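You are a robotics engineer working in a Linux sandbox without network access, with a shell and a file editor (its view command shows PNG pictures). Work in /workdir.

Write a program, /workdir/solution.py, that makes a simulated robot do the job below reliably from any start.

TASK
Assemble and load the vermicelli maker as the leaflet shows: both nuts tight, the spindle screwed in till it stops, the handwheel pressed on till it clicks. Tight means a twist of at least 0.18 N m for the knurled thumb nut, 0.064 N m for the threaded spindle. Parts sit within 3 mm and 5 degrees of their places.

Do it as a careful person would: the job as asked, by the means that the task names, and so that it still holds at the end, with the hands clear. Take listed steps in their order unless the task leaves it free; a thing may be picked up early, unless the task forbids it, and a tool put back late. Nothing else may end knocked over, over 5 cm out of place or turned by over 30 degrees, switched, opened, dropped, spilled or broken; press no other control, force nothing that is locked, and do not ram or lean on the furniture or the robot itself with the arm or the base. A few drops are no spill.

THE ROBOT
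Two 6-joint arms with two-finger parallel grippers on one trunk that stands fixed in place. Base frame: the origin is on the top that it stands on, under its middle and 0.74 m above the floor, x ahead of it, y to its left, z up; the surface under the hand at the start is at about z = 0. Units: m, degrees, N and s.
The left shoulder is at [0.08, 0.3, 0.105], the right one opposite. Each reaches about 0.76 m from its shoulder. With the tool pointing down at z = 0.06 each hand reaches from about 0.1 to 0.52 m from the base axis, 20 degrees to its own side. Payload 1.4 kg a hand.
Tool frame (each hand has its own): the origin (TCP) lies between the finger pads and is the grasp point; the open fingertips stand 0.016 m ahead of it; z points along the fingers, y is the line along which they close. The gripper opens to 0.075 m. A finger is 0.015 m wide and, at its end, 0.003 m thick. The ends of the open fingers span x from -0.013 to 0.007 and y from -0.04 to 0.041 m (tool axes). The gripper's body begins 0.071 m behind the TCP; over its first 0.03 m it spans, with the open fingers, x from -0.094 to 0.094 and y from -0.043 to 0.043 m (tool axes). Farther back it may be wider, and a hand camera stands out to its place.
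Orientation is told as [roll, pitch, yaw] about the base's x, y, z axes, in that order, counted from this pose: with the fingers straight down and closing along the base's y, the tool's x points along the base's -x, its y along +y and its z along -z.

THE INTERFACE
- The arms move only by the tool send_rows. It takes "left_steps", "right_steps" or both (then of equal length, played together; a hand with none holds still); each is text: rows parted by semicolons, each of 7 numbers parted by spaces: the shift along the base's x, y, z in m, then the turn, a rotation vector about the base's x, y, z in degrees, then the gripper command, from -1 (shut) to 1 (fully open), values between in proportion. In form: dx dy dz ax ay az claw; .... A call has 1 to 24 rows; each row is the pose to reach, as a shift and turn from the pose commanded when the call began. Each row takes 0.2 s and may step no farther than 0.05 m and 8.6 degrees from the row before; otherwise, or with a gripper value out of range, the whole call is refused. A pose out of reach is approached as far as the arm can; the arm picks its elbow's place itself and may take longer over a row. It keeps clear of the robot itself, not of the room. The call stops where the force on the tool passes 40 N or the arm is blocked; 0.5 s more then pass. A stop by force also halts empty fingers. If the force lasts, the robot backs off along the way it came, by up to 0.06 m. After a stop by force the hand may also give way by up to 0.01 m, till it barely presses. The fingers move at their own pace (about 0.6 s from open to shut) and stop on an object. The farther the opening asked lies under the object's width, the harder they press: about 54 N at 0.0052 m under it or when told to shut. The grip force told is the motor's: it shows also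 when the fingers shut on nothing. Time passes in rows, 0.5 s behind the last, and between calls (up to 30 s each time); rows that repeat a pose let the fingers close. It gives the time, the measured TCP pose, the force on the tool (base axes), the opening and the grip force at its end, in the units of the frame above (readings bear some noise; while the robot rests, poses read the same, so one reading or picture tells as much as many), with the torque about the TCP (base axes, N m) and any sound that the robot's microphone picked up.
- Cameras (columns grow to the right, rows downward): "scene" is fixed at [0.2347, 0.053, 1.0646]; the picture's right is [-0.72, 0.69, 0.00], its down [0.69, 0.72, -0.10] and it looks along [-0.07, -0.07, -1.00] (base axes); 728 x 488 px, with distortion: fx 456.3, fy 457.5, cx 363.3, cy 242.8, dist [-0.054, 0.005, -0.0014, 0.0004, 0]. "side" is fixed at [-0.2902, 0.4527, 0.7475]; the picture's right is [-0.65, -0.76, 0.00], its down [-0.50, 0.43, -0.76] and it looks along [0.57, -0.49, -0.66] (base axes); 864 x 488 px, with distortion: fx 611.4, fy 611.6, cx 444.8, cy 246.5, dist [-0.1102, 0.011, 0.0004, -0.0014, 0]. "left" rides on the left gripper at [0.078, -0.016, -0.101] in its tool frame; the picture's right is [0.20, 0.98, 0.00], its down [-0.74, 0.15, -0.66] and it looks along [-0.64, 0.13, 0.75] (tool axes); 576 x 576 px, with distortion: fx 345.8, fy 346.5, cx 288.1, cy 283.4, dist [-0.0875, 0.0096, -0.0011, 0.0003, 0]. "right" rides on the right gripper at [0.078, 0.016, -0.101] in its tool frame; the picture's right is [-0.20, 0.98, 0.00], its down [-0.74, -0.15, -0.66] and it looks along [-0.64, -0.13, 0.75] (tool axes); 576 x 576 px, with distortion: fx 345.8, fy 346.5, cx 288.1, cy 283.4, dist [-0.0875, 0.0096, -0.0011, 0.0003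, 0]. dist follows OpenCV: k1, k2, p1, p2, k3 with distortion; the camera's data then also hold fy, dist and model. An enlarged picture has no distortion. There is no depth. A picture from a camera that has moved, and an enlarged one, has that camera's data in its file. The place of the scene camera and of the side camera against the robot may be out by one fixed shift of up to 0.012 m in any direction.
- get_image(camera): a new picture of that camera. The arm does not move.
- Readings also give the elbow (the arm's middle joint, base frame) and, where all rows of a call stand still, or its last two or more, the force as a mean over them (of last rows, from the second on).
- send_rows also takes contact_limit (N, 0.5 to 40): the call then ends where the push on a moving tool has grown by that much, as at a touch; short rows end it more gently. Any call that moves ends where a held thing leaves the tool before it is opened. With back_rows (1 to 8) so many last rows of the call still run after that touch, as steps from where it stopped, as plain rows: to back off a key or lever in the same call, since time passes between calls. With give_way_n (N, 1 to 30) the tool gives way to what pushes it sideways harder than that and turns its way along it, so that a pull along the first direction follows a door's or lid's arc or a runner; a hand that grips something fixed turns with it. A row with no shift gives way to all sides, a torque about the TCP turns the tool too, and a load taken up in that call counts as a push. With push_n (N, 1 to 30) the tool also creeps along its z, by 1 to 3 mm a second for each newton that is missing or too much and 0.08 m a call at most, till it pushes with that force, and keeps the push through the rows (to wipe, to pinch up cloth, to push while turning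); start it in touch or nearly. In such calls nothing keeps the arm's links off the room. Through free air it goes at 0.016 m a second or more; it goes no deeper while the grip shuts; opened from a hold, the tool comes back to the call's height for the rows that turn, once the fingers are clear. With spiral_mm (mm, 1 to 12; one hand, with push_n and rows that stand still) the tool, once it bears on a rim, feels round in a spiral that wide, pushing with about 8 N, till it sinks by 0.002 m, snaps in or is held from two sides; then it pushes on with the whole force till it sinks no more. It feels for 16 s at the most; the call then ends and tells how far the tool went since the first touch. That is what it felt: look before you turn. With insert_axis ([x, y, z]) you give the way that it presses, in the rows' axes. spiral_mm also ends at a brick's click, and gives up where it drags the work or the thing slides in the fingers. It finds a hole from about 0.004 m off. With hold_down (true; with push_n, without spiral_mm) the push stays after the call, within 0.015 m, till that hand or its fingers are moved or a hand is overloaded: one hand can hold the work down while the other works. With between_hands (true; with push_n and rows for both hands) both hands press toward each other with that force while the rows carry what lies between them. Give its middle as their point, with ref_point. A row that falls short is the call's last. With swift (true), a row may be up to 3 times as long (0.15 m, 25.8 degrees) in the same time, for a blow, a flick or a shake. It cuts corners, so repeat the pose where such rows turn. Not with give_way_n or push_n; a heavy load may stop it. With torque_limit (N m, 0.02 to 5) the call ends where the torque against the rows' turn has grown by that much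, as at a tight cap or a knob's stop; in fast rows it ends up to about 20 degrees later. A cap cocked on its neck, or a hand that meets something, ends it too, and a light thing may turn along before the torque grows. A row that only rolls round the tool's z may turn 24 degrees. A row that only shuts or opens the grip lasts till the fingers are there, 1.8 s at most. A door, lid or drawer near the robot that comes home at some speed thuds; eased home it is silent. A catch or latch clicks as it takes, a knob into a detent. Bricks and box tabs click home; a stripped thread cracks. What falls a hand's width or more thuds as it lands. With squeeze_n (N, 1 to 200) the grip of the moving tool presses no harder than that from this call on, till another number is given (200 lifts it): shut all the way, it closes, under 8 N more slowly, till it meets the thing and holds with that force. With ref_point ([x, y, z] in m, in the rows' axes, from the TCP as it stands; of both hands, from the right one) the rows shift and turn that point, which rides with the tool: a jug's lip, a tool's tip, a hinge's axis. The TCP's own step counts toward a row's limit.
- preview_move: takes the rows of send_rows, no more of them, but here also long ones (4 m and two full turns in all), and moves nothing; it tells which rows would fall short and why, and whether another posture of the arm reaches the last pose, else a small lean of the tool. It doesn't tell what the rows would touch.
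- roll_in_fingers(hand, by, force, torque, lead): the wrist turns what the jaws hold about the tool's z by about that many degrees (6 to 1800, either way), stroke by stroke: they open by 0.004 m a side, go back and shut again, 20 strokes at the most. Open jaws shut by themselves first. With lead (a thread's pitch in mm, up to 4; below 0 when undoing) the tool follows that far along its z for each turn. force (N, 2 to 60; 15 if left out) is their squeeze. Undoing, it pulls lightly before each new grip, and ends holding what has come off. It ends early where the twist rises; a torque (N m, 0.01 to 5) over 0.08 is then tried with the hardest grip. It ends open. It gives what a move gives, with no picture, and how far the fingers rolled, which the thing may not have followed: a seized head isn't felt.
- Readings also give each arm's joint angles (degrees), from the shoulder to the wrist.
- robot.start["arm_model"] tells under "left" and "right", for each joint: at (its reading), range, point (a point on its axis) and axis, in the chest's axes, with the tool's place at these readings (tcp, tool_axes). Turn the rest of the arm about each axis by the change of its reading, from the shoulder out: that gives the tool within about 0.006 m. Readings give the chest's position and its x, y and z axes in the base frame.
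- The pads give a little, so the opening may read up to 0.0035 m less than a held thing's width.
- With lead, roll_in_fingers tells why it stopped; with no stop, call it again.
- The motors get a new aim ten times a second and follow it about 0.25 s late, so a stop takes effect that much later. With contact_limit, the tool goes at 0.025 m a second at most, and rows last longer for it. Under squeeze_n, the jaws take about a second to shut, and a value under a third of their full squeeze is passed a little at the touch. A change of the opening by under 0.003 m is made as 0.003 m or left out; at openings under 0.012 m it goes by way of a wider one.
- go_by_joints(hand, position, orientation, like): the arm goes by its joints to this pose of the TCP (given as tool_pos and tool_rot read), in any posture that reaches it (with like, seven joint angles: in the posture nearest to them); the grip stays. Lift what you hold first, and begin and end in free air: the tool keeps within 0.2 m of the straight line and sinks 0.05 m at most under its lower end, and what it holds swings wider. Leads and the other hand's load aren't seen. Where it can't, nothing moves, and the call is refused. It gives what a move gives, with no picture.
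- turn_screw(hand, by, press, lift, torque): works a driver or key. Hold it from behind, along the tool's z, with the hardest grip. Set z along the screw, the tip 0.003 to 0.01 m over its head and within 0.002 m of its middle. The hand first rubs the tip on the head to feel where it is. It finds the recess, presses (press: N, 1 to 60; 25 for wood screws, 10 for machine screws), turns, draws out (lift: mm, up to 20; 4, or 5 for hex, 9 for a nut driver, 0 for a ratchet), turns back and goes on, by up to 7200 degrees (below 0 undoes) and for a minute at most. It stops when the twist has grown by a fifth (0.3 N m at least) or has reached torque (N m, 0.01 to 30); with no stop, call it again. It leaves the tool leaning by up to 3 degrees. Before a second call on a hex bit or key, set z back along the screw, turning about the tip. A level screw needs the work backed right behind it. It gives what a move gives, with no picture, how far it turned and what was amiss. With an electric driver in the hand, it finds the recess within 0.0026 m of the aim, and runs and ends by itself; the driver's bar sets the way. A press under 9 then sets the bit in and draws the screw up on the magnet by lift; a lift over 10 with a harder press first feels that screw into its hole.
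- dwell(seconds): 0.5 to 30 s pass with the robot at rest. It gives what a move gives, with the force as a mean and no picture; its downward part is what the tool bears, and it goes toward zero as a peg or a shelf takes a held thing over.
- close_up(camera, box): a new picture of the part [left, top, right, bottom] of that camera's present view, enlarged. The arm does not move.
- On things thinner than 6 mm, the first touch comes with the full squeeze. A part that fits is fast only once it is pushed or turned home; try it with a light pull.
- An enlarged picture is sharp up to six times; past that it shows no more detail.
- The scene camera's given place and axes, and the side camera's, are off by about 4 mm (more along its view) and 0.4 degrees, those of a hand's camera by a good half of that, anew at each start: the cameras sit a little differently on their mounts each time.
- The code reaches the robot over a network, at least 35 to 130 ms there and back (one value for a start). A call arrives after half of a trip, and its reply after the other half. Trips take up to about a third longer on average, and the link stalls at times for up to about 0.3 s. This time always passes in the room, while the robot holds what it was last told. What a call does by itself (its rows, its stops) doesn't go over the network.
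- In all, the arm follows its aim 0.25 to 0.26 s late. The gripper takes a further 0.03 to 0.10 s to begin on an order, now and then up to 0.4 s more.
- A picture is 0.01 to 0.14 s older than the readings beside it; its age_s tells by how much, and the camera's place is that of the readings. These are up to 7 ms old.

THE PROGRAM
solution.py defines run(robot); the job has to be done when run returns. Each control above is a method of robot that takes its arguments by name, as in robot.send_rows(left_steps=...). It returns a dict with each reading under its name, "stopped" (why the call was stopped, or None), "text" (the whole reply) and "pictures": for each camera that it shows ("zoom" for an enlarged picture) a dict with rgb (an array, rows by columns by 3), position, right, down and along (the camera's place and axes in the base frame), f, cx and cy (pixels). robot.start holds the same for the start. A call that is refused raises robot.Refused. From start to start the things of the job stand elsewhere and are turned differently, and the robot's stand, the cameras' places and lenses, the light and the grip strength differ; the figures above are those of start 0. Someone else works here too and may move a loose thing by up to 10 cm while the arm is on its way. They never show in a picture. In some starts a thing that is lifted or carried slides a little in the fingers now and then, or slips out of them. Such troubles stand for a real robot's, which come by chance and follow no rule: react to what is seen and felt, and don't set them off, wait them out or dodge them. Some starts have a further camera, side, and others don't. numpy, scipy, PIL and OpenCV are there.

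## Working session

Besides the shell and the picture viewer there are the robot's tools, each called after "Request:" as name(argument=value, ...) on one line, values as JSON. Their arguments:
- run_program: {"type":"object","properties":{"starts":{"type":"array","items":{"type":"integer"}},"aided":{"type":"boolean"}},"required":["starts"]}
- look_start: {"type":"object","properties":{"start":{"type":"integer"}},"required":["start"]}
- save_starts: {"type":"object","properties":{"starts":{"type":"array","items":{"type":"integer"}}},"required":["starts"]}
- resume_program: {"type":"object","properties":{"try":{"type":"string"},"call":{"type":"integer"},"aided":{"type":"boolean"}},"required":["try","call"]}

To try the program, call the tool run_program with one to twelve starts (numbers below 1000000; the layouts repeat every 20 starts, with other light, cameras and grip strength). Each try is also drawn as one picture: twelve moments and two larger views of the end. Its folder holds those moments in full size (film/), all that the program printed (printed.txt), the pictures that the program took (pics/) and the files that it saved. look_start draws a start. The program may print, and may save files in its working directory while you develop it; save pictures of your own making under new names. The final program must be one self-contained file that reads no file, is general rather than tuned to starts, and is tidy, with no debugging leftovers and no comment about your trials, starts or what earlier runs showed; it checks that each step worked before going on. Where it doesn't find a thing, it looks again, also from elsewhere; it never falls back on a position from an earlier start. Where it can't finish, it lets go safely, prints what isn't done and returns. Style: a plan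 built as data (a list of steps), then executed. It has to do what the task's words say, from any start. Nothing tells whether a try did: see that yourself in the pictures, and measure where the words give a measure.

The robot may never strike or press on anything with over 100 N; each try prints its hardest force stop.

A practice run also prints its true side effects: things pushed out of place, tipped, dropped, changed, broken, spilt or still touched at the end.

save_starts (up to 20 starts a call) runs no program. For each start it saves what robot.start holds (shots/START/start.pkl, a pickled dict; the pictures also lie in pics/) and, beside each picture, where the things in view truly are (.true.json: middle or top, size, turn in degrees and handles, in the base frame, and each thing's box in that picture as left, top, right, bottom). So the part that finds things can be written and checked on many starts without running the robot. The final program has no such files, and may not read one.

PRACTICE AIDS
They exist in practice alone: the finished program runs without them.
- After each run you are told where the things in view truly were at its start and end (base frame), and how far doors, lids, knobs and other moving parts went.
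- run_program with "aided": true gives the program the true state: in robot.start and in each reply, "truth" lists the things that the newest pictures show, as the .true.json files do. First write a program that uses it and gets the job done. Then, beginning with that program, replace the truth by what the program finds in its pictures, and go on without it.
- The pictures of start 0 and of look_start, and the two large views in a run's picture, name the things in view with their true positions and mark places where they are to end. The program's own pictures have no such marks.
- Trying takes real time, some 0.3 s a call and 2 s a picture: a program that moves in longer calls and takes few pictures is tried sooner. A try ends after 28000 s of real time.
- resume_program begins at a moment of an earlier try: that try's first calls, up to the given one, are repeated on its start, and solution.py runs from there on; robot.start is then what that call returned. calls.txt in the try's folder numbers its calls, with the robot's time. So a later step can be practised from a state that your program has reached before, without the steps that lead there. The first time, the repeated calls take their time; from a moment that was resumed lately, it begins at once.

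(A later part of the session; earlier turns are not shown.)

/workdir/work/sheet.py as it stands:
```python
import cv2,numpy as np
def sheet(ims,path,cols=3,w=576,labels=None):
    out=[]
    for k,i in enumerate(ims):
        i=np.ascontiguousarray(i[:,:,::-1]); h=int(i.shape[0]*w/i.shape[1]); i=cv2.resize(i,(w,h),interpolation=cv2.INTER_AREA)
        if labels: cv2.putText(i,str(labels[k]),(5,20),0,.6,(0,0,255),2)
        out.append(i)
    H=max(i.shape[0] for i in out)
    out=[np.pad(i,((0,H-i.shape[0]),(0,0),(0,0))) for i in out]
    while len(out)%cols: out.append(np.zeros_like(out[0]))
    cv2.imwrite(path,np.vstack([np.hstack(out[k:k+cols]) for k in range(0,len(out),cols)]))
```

```bash
cd /workdir/work; cat p8_find.py; cat dbg.py main1.py m_all.py
```

```text
# ---------------------------------------------------------------- finding things

AREA = np.array([[0.0, -0.72], [0.76, 0.72]])
TABLE_COLOUR = np.array([0.483, 0.64, 0.562], np.float32)
COLOURS = {
    "green": ((125, 0.13, 0.22), (175, 0.42, 2.0)),
    "blue": ((195, 0.25, 0.15), (235, 1.0, 2.0)),
    "red": ((-10, 0.42, 0.2), (18, 1.0, 2.0)),
    "pink": ((-40, 0.25, 0.25), (-8, 0.8, 2.0)),
    "tan": ((20, 0.12, 0.15), (62, 1.0, 2.0)),
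    "white": ((-60, 0.0, 0.55), (300, 0.14, 2.0)),
    "dark": ((-60, 0.0, 0.0), (300, 1.0, 0.42)),
}


@dataclass
class Look:
    """How a thing shows from above: a colour that fills a share of a patch (m) round its middle.

    tipped are its tilts where it lies over a board's edge, fallen those in which it may lie otherwise than upright.
    """
    colour: str
    patch: float
    share: float
    tipped: tuple = ()
    fallen: tuple = ()
    yaws: range = None
    rolls: bool = False


LOOKS = {
    "stand": Look("blue", 0.1, 0.4, yaws=range(0, 180, 4)),
    "board": Look("tan", 0.2, 0.55, yaws=range(0, 180, 3)),
    "leaflet": Look("not green", 0.1, 0.8, yaws=range(-30, 31, 2)),
    "crossbar": Look("blue", 0.06, 0.12, (), (90, 180, 270), yaws=range(0, 180, 4)),
    "handwheel": Look("dark", 0.07, 0.15, (10,), (150,)),
    "piston": Look("red", 0.04, 0.25, (15,), (135, 180)),
    "dough": Look("white", 0.03, 0.4, (14,), (90,), rolls=True),
    "spindle": Look("not green", 0.03, 0.2, (), (84,)),
    "barrel": Look("not green", 0.04, 0.1, (14,), (90,)),
    "die": Look("tan", 0.04, 0.4, (13,), (90, 180)),
    "nut": Look("tan", 0.02, 0.3, (14, 32, 50), (90, 180)),
}


def attitudes(kind, tilts):
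    """The turns of a thing that is tilted by these angles, in all directions."""
    turns = []
    for by in tilts:
        count = int(np.pi * SHAPES[kind].high[2] * np.sin(np.radians(by)) / 0.008 + 8) if by % 180 else 1
        turns += [rot([0, 0, yaw]) @ rot([0, by, 0]) for yaw in LOOKS[kind].yaws or np.arange(count) * 360 / count]
    return turns


def resting(shape, R, view, pixel, floor):
    """The pose of a turned shape that rests on a floor and has its middle at a pixel."""
    height = -((np.vstack(shape.corners) - shape.middle) @ R[2]).min()
    return pose(view.on_level(pixel, floor + height) - R @ shape.middle, R)


class TopView(View):
    """One camera's pictures of the table, joined and redrawn as if it looked straight down."""

    PIXEL = 0.00125

    def __init__(self, views):
        eye, size = views[0].eye, tuple(int(n) for n in (AREA[1] - AREA[0])[::-1] / self.PIXEL)
        cx, cy = (AREA[1] - eye[:2])[::-1] / self.PIXEL
        super().__init__(dict(rgb=np.zeros((size[1], size[0], 3)), f=eye[2] / self.PIXEL, cx=cx, cy=cy),
                         pose(eye, np.array([[0, -1, 0], [-1, 0, 0], [0, 0, -1]])))
        self.covered = np.zeros(size[::-1], bool)
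        grid = np.dstack([*np.meshgrid(np.arange(size[0]), np.arange(size[1])), np.ones(size[::-1])])
        rays = (grid - [cx, cy, 0]).reshape(-1, 3) * [1, 1, self.f] @ self.T[:3, :3].T
        for view in views:
            pixels, depth = view.project(eye + rays)
            seen = (view.inside(pixels, 1) & (depth > 0)).reshape(size[::-1])
            self.rgb[seen] = view.sample(pixels.reshape(*seen.shape, 2), 0.5)[seen]
            self.covered |= seen
        smooth = self.blurred(1.2)
        hue, saturation, _ = np.moveaxis(cv2.cvtColor(smooth / 255, cv2.COLOR_RGB2HSV), 2, 0)
        greenish = (np.abs(hue - 140) < 45) & (saturation > 0.15)
        table = np.median(smooth[greenish], axis=0) if greenish.any() else 255 * TABLE_COLOUR
        self.hsv = cv2.cvtColor(smooth * (TABLE_COLOUR / table), cv2.COLOR_RGB2HSV)
        self.hsv[..., 0] = wrap(self.hsv[..., 0] - 120) + 120

    def edges(self, image, ignored):
        """The image's edge maps, spread a little, without the ignored pixels."""
        inner = cv2.erode(self.covered.astype(np.uint8), disc(3)) & ~ignored
        return np.array([cv2.GaussianBlur(cv2.dilate(m, None), (0, 0), 0.8) for m in edge_maps(image) * inner])

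    def coloured(self, name):
        inside = cv2.inRange(self.hsv, *map(np.float32, COLOURS[name.split()[-1]])) > 0
        return (inside != name.startswith("not")) & self.covered

    def share(self, mask, patch):
        return cv2.blur(mask.astype(np.float32), (int(patch / self.PIXEL) | 1,) * 2)

    def silhouette(self, placed, margin=0.0):
        """The pixels that placed shapes cover."""
        mask = np.zeros(self.covered.shape, np.uint8)
        for shape, T in placed:
            for piece in shape.corners:
                pixels, depth = self.project(apply(T, piece))
                if depth.min() > 0.02:
                    cv2.fillConvexPoly(mask, cv2.convexHull(np.rint(pixels).astype(np.int32)), 1)
        return cv2.distanceTransform(1 - mask, cv2.DIST_L2, 3) * self.PIXEL <= margin

    def candidates(self, kind, edges, taken, count, fallen=False):
        """The poses, outside the taken pixels, at which a thing's outline lies best on the edges."""
        shape, look = SHAPES[kind], LOOKS[kind]
        turns = attitudes(kind, (0, *look.tipped) + (look.fallen if fallen or look.rolls else ()))
        allowed = (self.share(self.coloured(look.colour), look.patch) >= look.share) & self.covered & ~taken
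        cell, floor = int(0.1 * self.f), 0.005 if kind in GRIPS else 0.0
        edges = np.pad(edges, ((0, 0), (cell, cell), (cell, cell)))
        best, which = np.zeros(allowed.shape, np.float32), np.zeros(allowed.shape, int)
        for top, left in itertools.product(*(range(0, n, cell) for n in allowed.shape)):
            rows, columns = np.nonzero(allowed[top:top + cell, left:left + cell])
            if not len(rows):
                continue
            low, size = np.array([left + columns.min(), top + rows.min()]), np.array([np.ptp(columns), np.ptp(rows)]) + 1
            box = slice(low[1], low[1] + size[1]), slice(low[0], low[0] + size[0])
            for k, R in enumerate(turns):
                outline = Outline(shape, resting(shape, R, self, low + size // 2, floor), self, spacing=4.0)
                total = np.zeros(size[::-1], np.float32)
                for (u, v), way in zip(np.rint(outline.pixels).astype(int) - size // 2 + cell, direction_bins(outline.normals)):
                    total += edges[way, v:v + size[1], u:u + size[0]]
                total /= len(outline.pixels) + 8
                which[box][total > best[box]] = k
                best[box] = np.maximum(best[box], total)
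        best[~allowed], found = 0, []
        while len(found) < count and best.max() > 0.3:
            v, u = np.unravel_index(np.argmax(best), best.shape)
            found.append(resting(shape, turns[which[v, u]], self, (u, v), floor))
            if DBG.get('verbose'): print('     cand', kind, round(float(best[v, u]), 2), mm(Thing(kind, shape, found[-1]).middle), round(tilt(found[-1]))) #dbg
            cv2.circle(best, (int(u), int(v)), int(0.6 * np.max(shape.high - shape.low) / self.PIXEL), 0, -1)
        return found

    def table_end(self):
        """The y of the table's left end, if the view shows it."""
        table = cv2.morphologyEx(self.coloured("green").astype(np.uint8), cv2.MORPH_OPEN, np.ones((9, 9))) > 0
        beyond = self.covered & ~self.coloured("pink")
        ends = [u for v, u in enumerate(np.argmax(table, axis=1)) if u > 12 and beyond[v, u - 12]]
        if len(ends) > 80 and np.percentile(ends, 10) > np.percentile(ends, 40) - 12:
            return self.on_level((np.percentile(ends, 25), 0), 0.0)[1]
        return None

    def over_table(self):
        table = np.zeros(self.covered.shape, np.uint8)
        green = cv2.morphologyEx(self.coloured("green").astype(np.uint8), cv2.MORPH_OPEN, disc(7))
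        if green.any():
            cv2.fillConvexPoly(table, cv2.convexHull(cv2.findNonZero(green)), 1)
        return table > 0

    def cloth(self, taken):
        """The pixels of cloths on the table: pink or yellow patches, outside the taken pixels, that are bigger than a part."""
        cloth, table = np.zeros_like(taken), self.over_table()
        for colour in ("pink", "tan"):
            mask = cv2.morphologyEx(self.coloured(colour).astype(np.uint8), cv2.MORPH_CLOSE, disc(2)) & table & ~taken
            _, labels, sizes, _ = cv2.connectedComponentsWithStats(cv2.morphologyEx(mask, cv2.MORPH_OPEN, disc(8)))
            cloth |= (sizes[labels, cv2.CC_STAT_AREA] * self.PIXEL ** 2 > 0.004) & (labels > 0)
        return cv2.morphologyEx(cloth.astype(np.uint8), cv2.MORPH_CLOSE, disc(14)) > 0

    def mounds(self, mask):
        """A shape that heaps up over the masked pixels."""
        depth, shape = cv2.distanceTransform(mask.astype(np.uint8), cv2.DIST_L2, 5), Cloth()
        while depth.max() * self.PIXEL > 0.016:
            v, u = np.unravel_index(np.argmax(depth), depth.shape)
            radius, at = 1000 * self.PIXEL * depth[v, u], 1000 * self.on_level((u, v), 0.01)[:2]
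            shape.tube(0, 0.5 * radius, radius, at=at).tube(0, 1.1 * radius, 0.6 * radius, at=at)
            cv2.circle(depth, (int(u), int(v)), int(1.1 * depth[v, u]), 0, -1)
        return shape


def disc(radius):
    return cv2.getStructuringElement(cv2.MORPH_ELLIPSE, (2 * radius + 1,) * 2)


def merit(part):
    return part.score - 0.2 * (tilt(part.T) > 70 and not LOOKS[part.kind].rolls)


def among(part, others, within):
    return any(t.kind == part.kind and np.linalg.norm(t.middle - part.middle) < within for t in others)


def identify(kind, guess, view, blockers, supports):
    """The attitude and pose, near a guess, in which a part fits a picture best."""
    shape, look = SHAPES[kind], LOOKS[kind]
    middle = apply(guess, shape.middle)
    ways = np.array([rot([0, 0, yaw])[:, 0] for yaw in range(0, 360, 15)])
    raised = supports.distance([*middle[:2], 0.005] + (shape.high[0] + 0.003) * ways) < 0
    pixel, floor = view.project(middle)[0][0], 0.008 * raised.mean()

    def best(turns):
        guesses = [resting(shape, R, view, pixel, floor) for R in turns]
        found = [fit(shape, T, [view], stiffness((0.01, 0.01, 0.004), 6), blockers, 0.008, coarse=2) for T in guesses]
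        return max(found, key=lambda f: f.score - 0.04 * (4 < tilt(f.T) < 70))

    def like_guess(by):
        turns = attitudes(kind, [by])
        return sorted(turns, key=lambda R: angle(R[:, 2], guess[:3, 2]))[:None if abs(tilt(guess) - by) > 20 and len(turns) < 17 else 4]

    if look.yaws:
        flat = rot([0, 0, heading(guess[:3, 1]) - 90])
        families = [[flat @ rot([dip, 0, 0]) @ rot([0, by, 0]) for dip in (-7, 0, 7)] for by in (0, *look.fallen)]
    else:
        downhill = unit(-(raised - raised.mean()) @ ways)
        families = [[np.eye(3)] + [rot(by * np.cross(UP, downhill)) for by in look.tipped if downhill.any()]]
        families += [like_guess(by) for by in look.fallen]
    found = [best(turns) for turns in families]
    if DBG.get('verbose'): print('     id', [(round(tilt(f.T)), round(f.score, 2), round(f.evidence)) for f in found]) #dbg
    return max(found, key=lambda f: f.count * f.score ** 3 * (1.0 if f is found[0] else 0.8))


def grounded(shape, T, eye, supports):
    """A pose moved along the line of sight until the shape rests on its supports."""
    ray, points = unit(T[:3, 3] - eye), skin([1000 * piece for piece in shape.corners], 3)
    T = shifted(T, -0.015 * ray)
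    for _ in range(6):
        T = shifted(T, ray * np.clip(supports.distance(apply(T, points)).min(), -0.01, 0.02))
    return T


class Survey:
    """Finds the stand, the furnishings and the loose parts, with the scene camera first and then from the hands."""

    def __init__(self, cell):
        self.cell = cell
        self.mapped, self.disproved = False, []

    def missing(self):
        """The kinds of parts that are neither mounted, held nor known to lie somewhere."""
        cell = self.cell
        known = [*cell.loose.values(), *cell.mounted.values(), *(arm.load for arm in cell.arms if arm.load)]
        needed = {step.part: step.kind for step in PLAN}.values()
        return list((Counter(needed) - Counter(thing.kind for thing in known)).elements())

    def scene_view(self):
        cell = self.cell
        for arm in cell.arms:
            cell.tuck(arm)
        grid = [(x, y, 0) for x in np.linspace(0.05, 0.62, 12) for y in np.linspace(-0.55, 0.55, 22)]
        return [cell.scene.whole()] + cell.scene.tiles(np.array(grid))

    def hand_looks(self, arms=None):
        """Bring the hands' cameras over one stretch of the table after another."""
        cell = self.cell
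        for x, y in ((0.36, 0.42), (0.38, 0.2), (0.42, 0.0), (0.22, 0.08), (0.22, 0.45)):
            for arm in arms or cell.arms:
                cell.tuck(cell.other(arm))
                obstacles = cell.obstacles(arm)
                options = cell.viewpoints(arm, np.array([x, -arm.mirror * y, 0]), (0.34, 0.3), (58, 50), (0, -20, 20))
                q = next((q for q, _ in options if arm.clearance(q, obstacles) > 0.03), None)
                if q is not None:
                    arm.grip(FULL_OPENING)
                    arm.travel(q)
                    yield arm.eye

    def begin(self):
        """Get to know the table and the arms' errors."""
        cell = self.cell
        for arm in cell.arms:
            arm.glide(turned(shifted(arm.T, 0.07 * UP), [0, -20, 0]))
        views = self.scene_view()
        self.find_furnishings(TopView(views), cell.scene)
        if cell.stand is None:
            for eye in self.hand_looks():
                self.find_furnishings(TopView([eye.whole()]), eye)
                if cell.stand is not None:
                    break
            else:
                raise Trouble("the stand can't be found")
        for view in views:
            view.T = cell.scene.T
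        self.study(TopView(views), cell.scene)
        for arm in cell.arms:
            cell.calibrate(arm)
            cell.tuck(arm)
        for eye in self.hand_looks(cell.arms[:1]) if "wall" not in cell.fixed else ():
            self.study(TopView([eye.whole()]), eye)
            if "wall" in cell.fixed:
                break

    def look_over(self):
        """Look for all that is missing with the scene camera."""
        self.study(TopView(self.scene_view()), self.cell.scene)

    def search(self, kind):
        """Look from the hands until a part of this kind is known."""
        for eye in self.hand_looks():
            self.study(TopView([eye.whole()]), eye)
            if self.cell.lying(kind):
                break

    def review(self):
        """Forget the loose parts that the scene camera shows to have gone. Gives whether there were any."""
        cell, count = self.cell, len(self.cell.loose)
        for part in [part for part in cell.loose.values() if part.eye is cell.scene]:
            hidden = cell.hands(cell.scene) + cell.things(without=[part], with_cloth=False)
            if Group(hidden).hides(around(part.middle, part.radius) + part.radius * UP, cell.scene.T[:3, 3], 0.01).mean() > 0.25:
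                continue
            view = cell.scene.zoom(around(part.middle, part.radius + 0.015))
            found = fit(part.shape, part.T, [view], stiffness(0.004, 3.0), hidden, 0.008)
            log('  review', part.name, round(found.score, 2), round(part.score, 2), found.count, dd(found.T, part.T)) #dbg
            if found.count > 30 and found.score < 0.7 * part.score:
                del cell.loose[part.name]
        return len(cell.loose) < count

    def find_stand(self):
        """Find the stand anew, wherever it may have been moved to."""
        cell = self.cell
        top = TopView(self.scene_view())
        robot = top.silhouette(cell.hands(cell.scene), 0.01)
        guesses = [turned(T, [0, 0, 180 * (T[:3, 0] @ cell.stand[:3, 0] < 0)])
                   for T in top.candidates("stand", top.edges(top.rgb, robot), robot, 2)]
        prior = stiffness((0.01, 0.01, 0.001), (0.1, 0.1, 3))
        found = max((fit(cell.assembly(), T, [top], prior, cell.hands(cell.scene)) for T in [cell.stand, *guesses]), key=lambda f: f.score)
        log('  stand', round(found.score, 2), dd(found.T, cell.stand)) #dbg
        if found.score > 0.45:
            cell.stand = found.T

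    def find_furnishings(self, top, eye):
        """The stand, the boards and the leaflet. Their sizes also tell how high the scene camera is."""
        cell = self.cell
        robot, beyond = top.silhouette(cell.hands(eye), 0.01), cv2.erode(top.over_table().astype(np.uint8), disc(6)) == 0
        table = View(dict(rgb=np.dstack([60 * top.coloured("green")] * 3), f=top.f, cx=top.centre[0], cy=top.centre[1]), top.T)
        placed = {}
        for kind, view, count in (("stand", top, 1), ("board", top, 2), ("leaflet", table, 1)):
            taken = robot | top.silhouette([(SHAPES[name.split()[-1]], f.T) for name, f in placed.items()])
            for k, guess in enumerate(top.candidates(kind, top.edges(view.rgb, beyond), taken, count)):
                options = [(kind, guess)] + [("rack", turned(guess, [0, 0, yaw])) for yaw in (0, 180) if kind == "board"]
                fits = [(name, fit(SHAPES[name], T, [view], stiffness((0.01, 0.01, 0.008), (0.1, 0.1, 3)), cell.hands(eye)))
                        for name, T in options]
                name, found = max(fits, key=lambda o: o[1].evidence)
                log('  found', name, round(found.score, 2), mm(found.T[:3, 3]), round(heading(found.T[:3, 0]), 1)) #dbg
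                if found.score > (0.4 if kind == "leaflet" else 0.55):
                    placed[name if kind != "board" else f"{k} {name}"] = found
        heights = [f.T[2, 3] for name, f in placed.items() if name != "leaflet"]
        if heights and eye is cell.scene:
            eye.T = shifted(eye.T, -np.mean(heights) * UP)
        for name, found in placed.items():
            T = pose([*top.on_level(top.project(found.T[:3, 3])[0][0], np.mean(heights or [0]))[:2], 0],
                     rot([0, 0, heading(found.T[:3, 0])]))
            if name == "stand":
                cell.stand = turned(T, [0, 0, 180 * (T[0, 0] < 0)])
            else:
                cell.fixed.setdefault(name, Thing(name, SHAPES[name.split()[-1]], T))

    def study(self, top, eye):
        """Take from a top view the table's end, the cloths and the missing parts."""
        cell = self.cell
        end = top.table_end() if "wall" not in cell.fixed else None
        if end is not None:
            wall = Shape().block((-900, 0, 0), (1200, 300, 900), edges=False)
            cell.fixed["wall"] = Thing("wall", wall, pose([0, end - 0.02, 0]))
        boards = top.silhouette([(t.shape, t.T) for t in cell.fixed.values() if t.kind in ("board", "rack")])
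        rims = cv2.morphologyEx(boards.astype(np.uint8), cv2.MORPH_GRADIENT, disc(3)) > 0
        tall = [t for t in cell.fixed.values() if t.kind in ("mast", "leaflet", "plate")] + list(cell.loose.values())
        taken = top.silhouette(cell.hands(eye), 0.01) | top.silhouette([(t.shape, t.T) for t in tall], 0.002)
        stand = top.silhouette([(SHAPES["stand"], cell.stand)] + [(p.shape, cell.stand @ p.T) for p in cell.mounted.values()])
        cloth = top.cloth(taken | stand | boards | rims)
        fresh = top.mounds(cloth & ~np.asarray(self.mapped))
        if fresh.tubes:
            cell.fixed[f"{len(cell.fixed)} cloth"] = Thing("cloth", fresh, np.eye(4))
        self.mapped = self.mapped | (top.covered & ~taken)
        taken |= (cv2.erode(cloth.astype(np.uint8), disc(6)) > 0) | ~top.over_table()
        seat = top.silhouette([(Shape().tube(40, 165, 40), cell.stand)])
        self.find_parts(top, eye, top.edges(top.rgb, rims), taken | seat, stand)

    def find_parts(self, top, eye, edges, taken, stand):
        """Search for the parts as they usually lie, then as if fallen over. Each find hides its pixels from the rest."""
        cell, examined, options = self.cell, [], []
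        for (fallen, need), kind in itertools.product(((False, 0.72), (False, 0.5), (True, 0.4)), LOOKS):
            count = self.missing().count(kind)
            if not count:
                continue
            guesses = top.candidates(kind, edges, taken | (stand & (kind == "crossbar")), count + 2, fallen)
            if kind == "spindle":
                guesses[:0] = [t.T @ pose(np.array([*HOLDER, 8]) / 1000) for t in cell.fixed.values() if t.kind == "rack"]
            for part in (Thing(kind, SHAPES[kind], guess) for guess in guesses):
                if sum(p.kind == kind and merit(p) > 0.8 and p.name == kind for p in options) < count and not among(part, examined, 0.006):
                    examined.append(Thing(kind, part.shape, part.T))
                    if self.examine(part, eye) and (merit(part) > 0.8 or not among(part, self.disproved, 0.015)):
                        options.append(part)
            for part in sorted(options, key=merit, reverse=True):
                if part.name == kind and merit(part) > need and self.accept(part):
                    taken = taken | top.silhouette([(part.shape, part.T)], 0.001)

    def examine(self, part, eye):
        """Take a close look at a guessed part. Gives whether it could lie there."""
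        cell = self.cell
        supports, blockers = cell.supports(), cell.hands(eye) + cell.things(with_cloth=False)
        view = eye.zoom(around(part.middle, part.radius + 0.012))
        found = identify(part.kind, part.T, view, blockers, supports)
        in_holder = part.kind == "spindle" and tilt(found.T) < 20
        part.eye = eye
        part.T, part.score = found.T if in_holder else grounded(part.shape, found.T, view.eye, supports), found.score
        log('  option', part.kind, round(found.score, 2), found.count, mm(part.middle), round(tilt(part.T)), mm(part.T[2, 3] - found.T[2, 3])); keep('id' + part.kind, part.shape, found.T, [view], blockers) #dbg
        return found.count > 25 and abs(part.T[2, 3] - found.T[2, 3]) < 0.015 and part.middle[2] < 0.02 + part.radius

    def accept(self, part):
        cell = self.cell
        free = all(t.shape.distance(apply(inv(t.T), [part.middle]))[0] > 0.005 and np.linalg.norm(t.middle - part.middle) > 0.024
                   for t in cell.loose.values())
        if free and part.kind in self.missing():
            cell.add_loose(part)
        return part.name in cell.loose


# ================================================================ development only
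import pickle, time, os, sys, types
np.set_printoptions(precision=4, suppress=True, linewidth=200)
DBG = dict(calls=0, fits=0)
def mm(v): return np.round(np.asarray(v) * 1e3, 1)
def dd(a, b): return np.round(difference(a, b) * [1e3, 1e3, 1e3, 1, 1, 1], 1)
def log(*a): print(f"[{DBG['calls']} {DBG.get('clock',0):.0f}s]", *a, flush=True)
class Counting:
    def __init__(s, robot): s._r = robot; s.start = robot.start; s.Refused = robot.Refused
    def __getattr__(s, name):
        f = getattr(s._r, name)
        def call(**k):
            DBG['calls'] += 1; t0 = time.time(); r = f(**k); DBG['wall ' + name] = DBG.get('wall ' + name, 0) + time.time() - t0; DBG['n ' + name] = DBG.get('n ' + name, 0) + 1; DBG['clock'] = r.get('clock', DBG.get('clock', 0)); DBG['truth'] = r.get('truth', DBG.get('truth'))
            if name == 'send_rows':
                extra = [l for l in r['text'].split('\n') if l and not l.startswith(('clock', 'left_', 'right_', 'chest', 'left joints', 'right joints'))]
                if extra: log('  robot:', ' | '.join(extra)[:400])
            return r
        return call
def keep(tag, shape, T, views, blockers=(), **more):
    os.makedirs('fits', exist_ok=True); DBG['fits'] += 1
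    for k, v in enumerate(views):
        im = v.rgb.copy()
        for u, w in Outline(shape, T, v, blockers, spacing=6).pixels: cv2.circle(im, (int(u * 16), int(w * 16)), 12, (255, 0, 255), -1, cv2.LINE_AA, 4)
        cv2.imwrite(f"fits/{DBG['calls']:04d}_{DBG['fits']:03d}_{tag}_{k}.jpg", im[:, :, ::-1])
    if tag[:4] in ('see', 'load', 'part') or tag[:3] in ('see',) or tag[:2] == 'id':
        sys.modules.setdefault(Cell.__module__, types.ModuleType(Cell.__module__)).__dict__.update({k: v for k, v in globals().items() if isinstance(v, type)})
        pickle.dump(dict(tag=tag, T=T, views=[dict(rgb=cv2.imencode('.jpg', v.rgb, [1, 97])[1], T=v.T, f=v.f, centre=v.centre) for v in views], blockers=list(blockers), shape=shape, **more), open(f"fits/{DBG['calls']:04d}_{DBG['fits']:03d}_{tag}.pkl", 'wb'))
import types
class _P(pickle.Pickler):
    def persistent_id(s, o): return 'robot' if isinstance(o, Counting) else None
def save(cell, survey, name):
    sys.modules.setdefault(Cell.__module__, types.ModuleType(Cell.__module__)).__dict__.update({k: v for k, v in globals().items() if isinstance(v, type)})
    try:
        for e in [cell.scene] + [a.eye for a in cell.arms]: e.first.blurs = {}
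        for a in cell.arms: a.reading = {k: v for k, v in a.reading.items() if k != 'pictures'}
        with open(name + '.pkl', 'wb') as f: _P(f).dump(dict(survey=survey, calls=DBG['calls']))
    except Exception as e: log('save failed', e)
class _U(pickle.Unpickler):
    def find_class(s, m, n): return globals()[n] if n in globals() and (m.startswith('<run') or m == '__main__') else super().find_class(m, n)
    def persistent_load(s, p): return s.robot
def restore(robot, path):
    u = _U(open(path, 'rb')); u.robot = robot; D = u.load(); DBG['calls'] = D['calls']
    if robot: D['survey'].cell.note(robot.dwell(seconds=.5))
    return D['survey']
def quiet(f):
    def run(robot):
        sys.stdout=open('log.txt','w')
        try: f(Counting(robot))
        except Exception:
            import traceback; traceback.print_exc(file=sys.stdout); print(traceback.format_exc()[-300:],file=sys.__stdout__)
        finally: print({k: round(v) for k, v in DBG.items() if k[:2] in ('n ', 'wa')}, 'cpu', round(time.process_time())); sys.stdout.flush(); sys.stdout=sys.__stdout__
    return run
run = quiet(run)
```

```bash
cd /workdir; ls runs | tail -15; ls runs/025* | head -30; cat work/t_plan.py work/mock.py work/dev.py work/ed.py
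```

```text
024_start40
024_start41
024_start42
024_start46
024_start50
025_start61
025_start62
025_start63
025_start64
025_start65
025_start67
025_start69
025_start70
025_start75
025_start76
runs/025_start61:
calls.txt
film.png
fits
log.txt
printed.txt
solution.py

runs/025_start62:
before_0.pkl
before_1.pkl
before_2.pkl
calls.txt
film.png
fits
log.txt
printed.txt
solution.py

runs/025_start63:
calls.txt
film.png
fits
log.txt
printed.txt
solution.py

runs/025_start64:
calls.txt
film.png
from dev import *
import dev,time,os
DBG['verbose']=os.environ.get('V')
NAME={'rack':'spindle board','board':'barrel board','spindle':'threaded spindle','barrel':'press barrel','stand':'maker stand'}
def world(s):
    st=load(f'/workdir/shots/{s}/start.pkl'); things={}
    for f in glob.glob(f'/workdir/shots/{s}/pics/*.true.json'):
        for t in json.load(open(f))['things']: things[t['name'],tuple(t['centre'])]=t
    tr=lambda kind:[t for t in things.values() if t['name'].endswith(NAME.get(kind,kind))]
    cell=Cell(type('R',(),{'start':st})())
    for a in cell.arms: a.q=a.aim=np.array([-35-10*a.mirror,-50,110,70,90,0.]); a.T=a.errors.true(a.q)
    def flat(kind):
        t=tr(kind)[0]; R=rot([0,0,t['yaw']+90]); return pose((np.array(t['centre'])-R@SHAPES[kind].middle)*[1,1,0],R)
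    cell.stand=flat('stand')
    for k in ('board','rack','leaflet'): cell.fixed[k]=Thing(k,SHAPES[k],flat(k))
    cell.fixed['wall']=Thing('wall',Shape().block((-900, 0, 0), (1200, 300, 900), edges=False),pose([0,cell.stand[1,3]+.58,0]))
    for n in ('napkin','t-shirt'):
        for t in tr(n)[:1]: cell.fixed[n]=Thing('cloth',Cloth().tube(0,35,70).tube(0,60,45),pose([*t['centre'][:2],0]))
    for kind in GRIPS:
        for t in tr(kind):
            p=np.array(t['centre']); b=min((cell.fixed[k] for k in ('board','rack')),key=lambda b:np.linalg.norm(b.T[:3,3]-p)); o=(p-b.T[:3,3])[:2]/[.13,.1125]
            out=np.array([np.sign(o[0]),0,0]) if abs(o[0])>abs(o[1]) else np.array([0,np.sign(o[1]),0])
            R=rot([0,0,t['yaw']-90]) if kind=='crossbar' else rot([0,0,t['yaw']+90])@rot([0,90,0]) if t['tilt']>80 else rot(np.cross(UP,out)*t['tilt'])
            if t['tilt']>80: R=rot([0,0,{1:-7,2:-96}.get(s,t['yaw']-90)])@rot([0,90,0])
            cell.add_loose(Thing(kind,SHAPES[kind],pose(p-R@SHAPES[kind].middle,R)))
    return cell
if __name__=='__main__':
  for s in map(int,sys.argv[1:]) if sys.argv[1:] else range(20):
    cell=world(s); out=[]; t00=time.time()
    for step in PLAN:
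        P=Planner(cell,step); L=[]; dev.log=lambda *a:L.append(a); t0=time.time()
        if step.action=='screw':
            S=[Strokes(P,a) for a in cell.arms]; out.append('~'+'/'.join(f'{x.first-x.last:.0f}@{angle(x.hold[:3,2],-UP):.0f}' if x.hold is not None else '-' for x in S)); cell.mounted[step.part].T[2,3]=step.place; continue
        if not cell.lying(step.kind): out.append(step.kind+' ?'); cell.mounted[step.part]=Thing(step.kind,SHAPES[step.kind],pose([0,step.side,step.place])); continue
        part=min(cell.lying(step.kind),key=lambda t:tilt(t.T)); h=P.direct_hold(part); txt=step.kind[:3]+(f'({tilt(part.T):.0f})' if tilt(part.T)>20 else '')
        if h:
            w,hi=P.placing(h.arm,h.grip,inv(h.tool),[part]); txt+=f" {h.arm.side[0]}{angle(h.tool[:3,2],-UP)*-np.sign(h.tool[2,0]):.0f} {h.worth*1e3:.0f}/{w*1e3:.0f}"
            if step.force:
                q=h.arm.reach(shifted(hi,-.015*UP)); txt+=f" m{h.arm.chain.margin(h.arm.chain.bearing(q,apply(cell.stand,P.centre),-38*UP)):.0f}"
        else:
            h=P.turning_hold(part); txt+=' TURN '+str([a[1:] for a in L if 'turning' in a[0]][-1:])
        if time.time()-t0>8: txt+=f' {time.time()-t0:.0f}s'
        if os.environ.get('V'): print(step.part,*L,sep='\n')
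        out.append(txt); del cell.loose[part.name]; part.T=pose([0,step.side,step.place]); cell.mounted[step.part]=part
    print(s,f'{time.time()-t00:.0f}s',' | '.join(out),flush=True)
"""Kinematic stand-in for smoke tests: python3 mock.py START"""
from t_plan import *
import dev
def main(start):
    os.makedirs('/tmp/mock',exist_ok=True); os.chdir('/tmp/mock')
    st=load(f'/workdir/shots/{start}/start.pkl'); W=world(start)
    class R:
        class Refused(Exception): pass
        def __init__(s):
            s.start=st; s.r={k:v for k,v in st.items() if k!='pictures'}; s.t=0
            s.T={h:pose(st[h+'_tool_pos'],Rotation.from_euler('xyz',st[h+'_tool_rot'],degrees=True).as_matrix()@TOOL_DOWN) for h in('left','right')}
            s.ch={h:Chain(st,h) for h in s.T}
        def send_rows(s,**k):
            text=''
            for h in s.T:
                if h+'_steps' not in k: continue
                rows=np.array([r.split() for r in k[h+'_steps'].split(';')],float); assert len(rows)<=24 and abs(rows[:,6]).max()<=1.00001
                T0=P=s.T[h]; n=3 if k.get('swift') else 1
                for r in rows:
                    T=turned(shifted(T0,r[:3]),r[3:6]); d=difference(T,P); P=T; s.t+=.2
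                    assert np.linalg.norm(d[:3])<=.05*n and np.linalg.norm(d[3:])<=8.6*n,d
                s.T[h]=T; w=sys._getframe(); width=0; names=[]; arm=None
                while w:
                    o=w.f_locals.get('self'); names.append(w.f_code.co_name)
                    if type(o).__name__=='Worker' and o.grip: width=o.grip.width
                    w=w.f_back
                if names[3]=='press' or 'press' in names[:4]: text='heard: click' if 'linspace' and s.t%3<1 else ''
                if 'press' not in names[:4]:
                    s.r[h+'_tool_pos']=list(T[:3,3]); s.r[h+'_tool_rot']=list(Rotation.from_matrix(T[:3,:3]@TOOL_DOWN).as_euler('xyz',degrees=True))
                    q=s.ch[h].solve(T)[0]; s.r[h+'_joint angles']=[q[0],q[1],0,*q[2:]]
                s.r[h+'_finger_gap']=max((rows[-1,6]+1)/2*.075,width); s.r[h+'_moment']=[0,0,.4*(rows[-1,6]==-1)]
            s.t+=.5; return dict(s.r,text=text,stopped=None,clock=s.t)
        def get_image(s,camera): return dict(pictures={camera:dict(st['pictures'][camera],dist=None)})
        def close_up(s,camera,box): return dict(pictures={'zoom':dict(st['pictures'][camera],dist=None)})
    dev.fit=lambda shape,guess,*a,**k: Fit(guess,.9,100,np.eye(6))
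    dev.Arm.pressing=lambda s,path,force: list(path)
    def furn(s,*a): s.cell.stand,s.cell.fixed=W.stand,W.fixed
    def study(s,*a):
        if not s.cell.loose: s.cell.loose=W.loose
    dev.Survey.find_furnishings=furn; dev.Survey.study=study; dev.save=lambda *a:None
    dev.log=lambda *a: print(*a) if os.environ.get('V') or 'STEP' in a[0] or 'TROU' in a[0] else None
    r=R(); t=time.time(); dev.run(r); print('sim time',round(r.t),'cpu',round(time.time()-t))
main(int(sys.argv[1]))
import glob,pickle,json,sys
for f in sorted(glob.glob('/workdir/work/p[0-9]_*.py')):
    exec(compile(open(f).read(),f,'exec'))
from sheet import sheet
np.set_printoptions(precision=4,suppress=True,linewidth=170)
def load(p): return pickle.load(open(p,'rb'))
def draw(view,items,blockers=(),img=None):
    im=view.rgb.copy() if img is None else img
    for k,(sh,T) in enumerate(items):
        o=Outline(sh,T,view,blockers,spacing=5)
        for u,v in o.pixels: cv2.circle(im,(int(u*16),int(v*16)),12,[(255,0,255),(0,255,255),(255,0,0),(0,255,0)][k%4],-1,cv2.LINE_AA,4)
    return im
def fit_dims(make,dims,free,items,iters=6,strides=(3,2,2,1,1,1),sig=2.0):
    """items: list of [T, views, prior, blockers]"""
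    dims=dict(dims); d0=dict(dims)
    for it,stride in enumerate(strides):
        n=len(free); A=np.eye(n)/sig**2; b=-np.array([dims[k]-d0[k] for k in free])/sig**2
        sh=make(**dims); sc=[]
        for item in items:
            T,views,prior,bl=item
            F=fit(sh,T,views,prior,bl,coarse=stride); item[0]=T=F.T; sc.append(round(F.score,2))
            Js=[];offs=[];cl=[]
            for v in views:
                o=Outline(sh,T,v,bl)
                if not len(o.pixels): continue
                off,c=o.match(4,float(stride))
                eye=apply(inv(T),v.eye); st=max(7*np.linalg.norm(eye)/v.f,0.0008)
                P0=sh.edges(eye,st)[0]; cols=[]
                for k in free:
                    for e in (1e-4,-1e-4):
                        P1=make(**{**dims,k:dims[k]+e}).edges(eye,st)[0]
                        if len(P1)==len(P0): break
                    dP=((P1-P0)/e)[o.index]@T[:3,:3].T
                    cols.append(np.sum(dP*o.jacobian[:,:3],1))
                Js.append(np.c_[np.array(cols).T,o.jacobian]); offs.append(off); cl.append(c)
            J=np.vstack(Js); off=np.hstack(offs); w=np.hstack(cl)/(1+(off/(2.5*stride))**2)**2/4
            Hh=J.T@(w[:,None]*J); g=J.T@(w*off); Hp=np.linalg.inv(Hh[n:,n:]+prior)
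            A+=Hh[:n,:n]-Hh[:n,n:]@Hp@Hh[n:,:n]; b+=g[:n]-Hh[:n,n:]@Hp@g[n:]
        s=np.linalg.solve(A,b)
        for k,x in zip(free,s): dims[k]+=x
    sd=np.sqrt(np.diag(np.linalg.inv(A)))
    print({k:f'{dims[k]:.2f}+-{e:.2f}' for k,e in zip(free,sd)},sc)
    return dims
class U(pickle.Unpickler):
    def find_class(s,m,n):
        if n in globals() and (m.startswith('<run') or m=='__main__'): return globals()[n]
        return super().find_class(m,n)
def load(p): return U(open(p,'rb')).load()
def views_of(D):
    out=[]
    for v in D['views']:
        T=v['T']; out.append(View(dict(rgb=cv2.imdecode(v['rgb'],1),f=v['f'],cx=v['centre'][0],cy=v['centre'][1]),T))
    return out
def mm(v): return np.round(np.asarray(v) * 1e3, 1)
def dd(a, b): return np.round(difference(a, b) * [1e3, 1e3, 1e3, 1, 1, 1], 1)
def show(pattern,path='a.png',cols=3,w=450,last=12):
    fs=sorted(glob.glob(pattern))[-last:]
    sheet([cv2.imread(f)[:,:,::-1] for f in fs],path,cols,w,[f.split('/')[-1][:-4] for f in fs])
def log(*a): print(*a)
def keep(*a,**k): pass
DBG={}
class Counting: pass
exec(open('/workdir/work/main1.py').read())
def sub(f,a,b,n=1):
    s=open(f).read(); assert s.count(a)>=1,(f,a); open(f,'w').write(s.replace(a,b,n))
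def cut(f,a,b,new):
    s=open(f).read(); i=s.index(a); j=s.index(b,i+1) if b else len(s); open(f,'w').write(s[:i]+new+s[j:])
```

```bash
cd /workdir/runs; grep -n "STEP" 025_start70/log.txt; awk '/STEP lay crossbar/,/STEP lay right nut/' 025_start70/log.txt | cut -c1-170 | head -90; ls 025_start70 | head -20; ls 025_start70/fits | wc -l
```

```text
20:[58 85s] STEP lay die
70:[124 191s] STEP lay barrel
107:[173 296s] STEP lay dough
142:[216 385s] STEP lay piston
178:[262 484s] STEP lay crossbar
300:[485 925s] STEP lay right nut
331:[526 1015s] STEP screw right nut
372:[581 1193s] STEP lay left nut
430:[647 1313s] STEP screw left nut
472:[702 1492s] STEP lay spindle
507:[743 1574s] STEP screw spindle
551:[798 1739s] STEP press handwheel
[262 484s] STEP lay crossbar
[263 484s]   review 0 crossbar 0.92 0.92 237 [ 0.2 -0.3 -0.5  0.1  0.5 -0.3]
[264 484s]   review 1 nut 0.78 0.77 84 [-0.5  0.7  2.  -0.1 -0.2  0. ]
[264 484s]   hold right 0.011 20 8.0 15.6
[269 496s]   see crossbar 0.87 238 [-0.9 -0.3 -3.6 -0.8  0.9 -0.7] z 3.9 tilt 5.3
[269 496s]   worth 8.0 6.5
[271 499s]   see crossbar 0.87 257 [0.9 2.6 1.3 0.9 0.2 0.1] z 5.1 tilt 5.4
[275 511s]   gap 27.9 54.2 [ 0.7 -0.7  0.9 -0.1 -0.1  0.1]
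[277 513s]   load crossbar 0.88 186 [ 0.8 -0.3 -0.2  0.6  0.1 -0.2] gap 27.9
[282 537s]   set down [-0.4  0.1  1.7 -0.1 -0.2  0.1] 1
[285 540s]   review 0 handwheel 0.83 0.82 236 [ 0.  -0.1 -0.1 -0.   0.  -0. ]
[286 540s]   review 0 spindle 0.75 0.75 121 [-0.1  0.2  0.5 -0.1 -0.1 -0. ]
[287 540s]   review 0 nut 0.77 0.78 94 [-0.2  0.2  0.6  0.  -0.2 -0. ]
[288 540s]   review 1 nut 0.76 0.77 84 [-0.5  0.7  2.  -0.1 -0.1 -0. ]
[288 540s]   hold right 0.011 20 10.8 15.6
[288 540s]   hold right 0.011 25 10.1 16.3
[291 543s]   see crossbar 0.91 228 [-1.5  0.3  0.7 -0.6  0.2 -0.1] z 1.0 tilt 0.6
[291 543s]   worth 10.8 11.2
[293 545s]   see crossbar 0.89 241 [ 1.3  0.8 -0.1  0.4 -0.5  0.2] z 0.9 tilt 0.3
[298 562s]   gap 27.9 54.3 [-0.1 -0.   0.6  0.1  0.  -0. ]
[300 564s]   load crossbar 0.87 185 [-0.8 -0.2  0.7  0.6 -0.2 -0.2] gap 27.9
[305 583s]   set down [ 0.2  0.2  0.7 -0.2 -0.1  0.1] 1
[308 586s]   review 0 handwheel 0.83 0.82 236 [ 0.  -0.1 -0.  -0.   0.  -0. ]
[309 586s]   review 0 spindle 0.75 0.75 121 [-0.1  0.2  0.6 -0.1 -0.1 -0. ]
[310 586s]   review 0 nut 0.78 0.78 94 [-0.2  0.2  0.6  0.  -0.2 -0. ]
[311 586s]   review 1 nut 0.76 0.77 84 [-0.5  0.7  2.  -0.1 -0.1  0. ]
[311 586s]   hold right 0.011 20 11.0 15.6
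[311 586s]   hold right 0.011 25 10.2 16.3
[314 589s]   see crossbar 0.91 225 [-1.6  0.4  0.  -0.5  0.2 -0.2] z 0.4 tilt 0.5
[314 589s]   worth 11.0 10.7
[316 591s]   see crossbar 0.9 229 [ 1.5  0.3  0.5  0.3 -0.3  0.3] z 0.9 tilt 0.3
[322 612s]   gap 27.9 54.2 [ 1.1 -0.9  1.  -0.2 -0.1 -0.1]
[324 614s]   load crossbar 0.87 189 [ 1.5 -0.2  0.4  0.6  0.1 -0.3] gap 27.9
[329 633s]   set down [ 0.8 -0.7  4.6 -0.4 -0.1 -0. ] 1
[332 636s]   review 0 handwheel 0.84 0.82 236 [ 0.  -0.1 -0.  -0.   0.  -0. ]
[333 636s]   review 0 spindle 0.75 0.75 121 [-0.1  0.2  0.5 -0.1 -0.1 -0. ]
[334 636s]   review 0 nut 0.78 0.78 94 [-0.2  0.2  0.6  0.  -0.2  0. ]
[335 636s]   review 1 nut 0.76 0.77 84 [-0.5  0.7  2.  -0.1 -0.1 -0. ]
[335 636s]   hold right 0.011 20 10.8 15.6
[335 636s]   hold right 0.011 25 10.1 16.3
[338 639s]   see crossbar 0.92 221 [-0.5 -0.1  0.7 -0.4  0.  -0.4] z 0.9 tilt 0.4
[338 639s]   worth 10.8 11.3
[340 642s]   see crossbar 0.89 236 [ 1.3  0.1 -0.1  0.3 -0.3  0.2] z 0.8 tilt 0.3
[346 662s]   gap 27.9 54.3 [-0.3 -0.6  0.3 -0.2  0.2 -0.2]
[348 664s]   load crossbar 0.87 185 [-0.2 -0.2  0.4  0.5 -0.2 -0.3] gap 27.9
[353 684s]   set down [-0.4 -0.5  0.6 -0.1  0.   0.1] 1
[356 686s]   review 0 handwheel 0.83 0.82 236 [ 0.  -0.1 -0.1 -0.   0.  -0. ]
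[357 686s]   review 0 spindle 0.75 0.75 121 [-0.1  0.2  0.6 -0.1 -0.1 -0. ]
[358 686s]   review 0 nut 0.78 0.78 94 [-0.2  0.3  0.6  0.  -0.3 -0. ]
[359 686s]   review 1 nut 0.76 0.77 84 [-0.5  0.7  2.  -0.1 -0.1  0. ]
[359 686s]   hold right 0.011 20 10.9 15.6
[359 686s]   hold right 0.011 25 10.2 16.3
[362 690s]   see crossbar 0.91 223 [-2.   0.2  0.7 -0.5  0.2 -0.1] z 1.1 tilt 0.6
[362 690s]   worth 10.9 11.3
[364 692s]   see crossbar 0.89 240 [ 1.5  0.4 -0.2  0.4 -0.4  0.2] z 0.9 tilt 0.2
[370 713s]   gap 27.9 54.3 [ 0.3 -0.3  0.3 -0.2 -0.1  0.1]
[372 715s]   load crossbar 0.87 185 [-0.1 -0.2  0.3  0.6  0.1 -0.2] gap 27.9
[377 734s]   set down [ 1.2 -0.9  1.  -0.3 -0.1  0.1] 1
[380 737s]   review 0 handwheel 0.84 0.82 236 [ 0.  -0.1 -0.1 -0.   0.  -0. ]
[381 737s]   review 0 spindle 0.75 0.75 121 [-0.1  0.2  0.6 -0.1 -0.1 -0. ]
[382 737s]   review 0 nut 0.77 0.78 94 [-0.2  0.3  0.6  0.  -0.2  0. ]
[383 737s]   review 1 nut 0.76 0.77 84 [-0.5  0.7  2.  -0.1 -0.1 -0. ]
[383 737s]   hold right 0.011 20 10.8 15.6
[383 737s]   hold right 0.011 25 10.1 16.3
[386 740s]   see crossbar 0.92 230 [-0.5 -0.7  0.6 -0.8  0.7 -0.2] z 0.9 tilt 1.0
[386 740s]   worth 10.8 10.8
[388 742s]   see crossbar 0.89 238 [ 1.3  0.3 -0.   0.2 -0.3  0.2] z 0.8 tilt 0.7
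[394 763s]   gap 27.9 54.2 [-0.5 -0.4  0.   0.  -0.1 -0.2]
[396 765s]   load crossbar 0.86 185 [-0.5 -0.1  0.2  0.4 -0.1 -0.3] gap 27.9
[401 784s]   set down [ 0.7 -0.6  0.9 -0.1 -0.2  0.1] 1
[404 787s]   review 0 handwheel 0.83 0.82 236 [ 0.  -0.1 -0.1 -0.   0.  -0. ]
[405 787s]   review 0 spindle 0.75 0.75 121 [-0.1  0.2  0.6 -0.1 -0.1 -0. ]
[406 787s]   review 0 nut 0.77 0.78 94 [-0.2  0.2  0.6 -0.  -0.2  0. ]
[407 787s]   review 1 nut 0.76 0.77 84 [-0.5  0.7  2.  -0.1 -0.1 -0. ]
[407 787s]   hold right 0.011 20 10.8 15.6
[407 787s]   hold right 0.011 25 10.0 16.3
[410 790s]   see crossbar 0.92 219 [-0.7  0.3  0.4 -0.4  0.2 -0.3] z 0.7 tilt 0.4
[410 790s]   worth 10.8 11.0
[412 792s]   see crossbar 0.9 232 [ 1.4  0.1  0.3  0.3 -0.4  0.2] z 1.0 tilt 0.2
[417 809s]   gap 27.9 53.8 [ 0.1 -0.6  0.8 -0.   0.  -0.1]
[419 811s]   load crossbar 0.68 184 [ 5.2 -0.7 13.1  0.3 -0.7  0.4] gap 24.1
[424 831s]   set down [-0.3 -0.4  0.2  0.1  0.   0. ] 1
[427 834s]   review 0 handwheel 0.83 0.82 236 [ 0.  -0.1 -0.1 -0.   0.  -0. ]
[428 834s]   review 0 spindle 0.75 0.75 121 [-0.1  0.2  0.6 -0.1 -0.1 -0. ]
[429 834s]   review 0 nut 0.77 0.78 94 [-0.2  0.2  0.6 -0.  -0.2  0. ]
[430 834s]   review 1 nut 0.76 0.77 84 [-0.5  0.7  2.  -0.1 -0.1  0. ]
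[430 834s]   hold right 0.011 20 11.5 15.6
[430 834s]   hold right 0.011 25 10.8 16.3
[430 834s]   hold right 0.011 30 5.2 16.9
[433 837s]   see crossbar 0.91 229 [-3.5  2.6 -0.1 -0.5  0.3 -0.3] z 0.9 tilt 0.6
calls.txt
film.png
fits
log.txt
printed.txt
solution.py
549
```

```bash
cd /workdir/runs; for s in 61 62 63 64 65 67 69 70 75 76; do echo "== $s $(tail -2 025_start$s/log.txt | cut -c1-250)"; grep -c TROUBLE 025_start$s/log.txt; done; du -sh /workdir/runs/025*
```

```text
== 61 stopped: 8 attempts failed. Not done: lay the dough, lay the piston, lay the crossbar, lay the right nut, screw the right nut, lay the left nut, screw the left nut, lay the spindle, screw the spindle, press the handwheel
{'wall send_rows': 1531, 'n send_rows': 254, 'wall get_image': 53, 'n get_image': 57, 'wall close_up': 445, 'n close_up': 326} cpu 384
8
== 62 the vermicelli maker is assembled and loaded
{'wall send_rows': 3221, 'n send_rows': 413, 'wall get_image': 12, 'n get_image': 10, 'wall close_up': 351, 'n close_up': 305} cpu 209
3
== 63 the vermicelli maker is assembled and loaded
{'wall send_rows': 3271, 'n send_rows': 396, 'wall get_image': 8, 'n get_image': 8, 'wall close_up': 339, 'n close_up': 281} cpu 187
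1
== 64 [1311 2708s]   set down [ 0.6 -0.1  2.9 -0.2 -0.1 -0.1] 1
{'wall send_rows': 5957, 'n send_rows': 646, 'wall get_image': 16, 'n get_image': 19, 'wall close_up': 654, 'n close_up': 649} cpu 346
14
== 65 the vermicelli maker is assembled and loaded
{'wall send_rows': 3117, 'n send_rows': 385, 'wall get_image': 7, 'n get_image': 6, 'wall close_up': 314, 'n close_up': 256} cpu 178
0
== 67 the vermicelli maker is assembled and loaded
{'wall send_rows': 3100, 'n send_rows': 445, 'wall get_image': 26, 'n get_image': 24, 'wall close_up': 759, 'n close_up': 399} cpu 406
2
== 69 the vermicelli maker is assembled and loaded
{'wall send_rows': 3153, 'n send_rows': 404, 'wall get_image': 10, 'n get_image': 9, 'wall close_up': 376, 'n close_up': 298} cpu 203
2
== 70 the vermicelli maker is assembled and loaded
{'wall send_rows': 3713, 'n send_rows': 520, 'wall get_image': 8, 'n get_image': 7, 'wall close_up': 368, 'n close_up': 321} cpu 200
2
== 75 the hands could not be cleared: the left hand can't reach that far
{'wall send_rows': 508, 'n send_rows': 84, 'wall get_image': 6, 'n get_image': 6, 'wall close_up': 145, 'n close_up': 112} cpu 80
8
== 76 the vermicelli maker is assembled and loaded
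{'wall send_rows': 3456, 'n send_rows': 410, 'wall get_image': 7, 'n get_image': 6, 'wall close_up': 365, 'n close_up': 275} cpu 186
0
41M	/workdir/runs/025_start61
74M	/workdir/runs/025_start62
65M	/workdir/runs/025_start63
188M	/workdir/runs/025_start64
104M	/workdir/runs/025_start65
86M	/workdir/runs/025_start67
100M	/workdir/runs/025_start69
68M	/workdir/runs/025_start70
21M	/workdir/runs/025_start75
65M	/workdir/runs/025_start76
```

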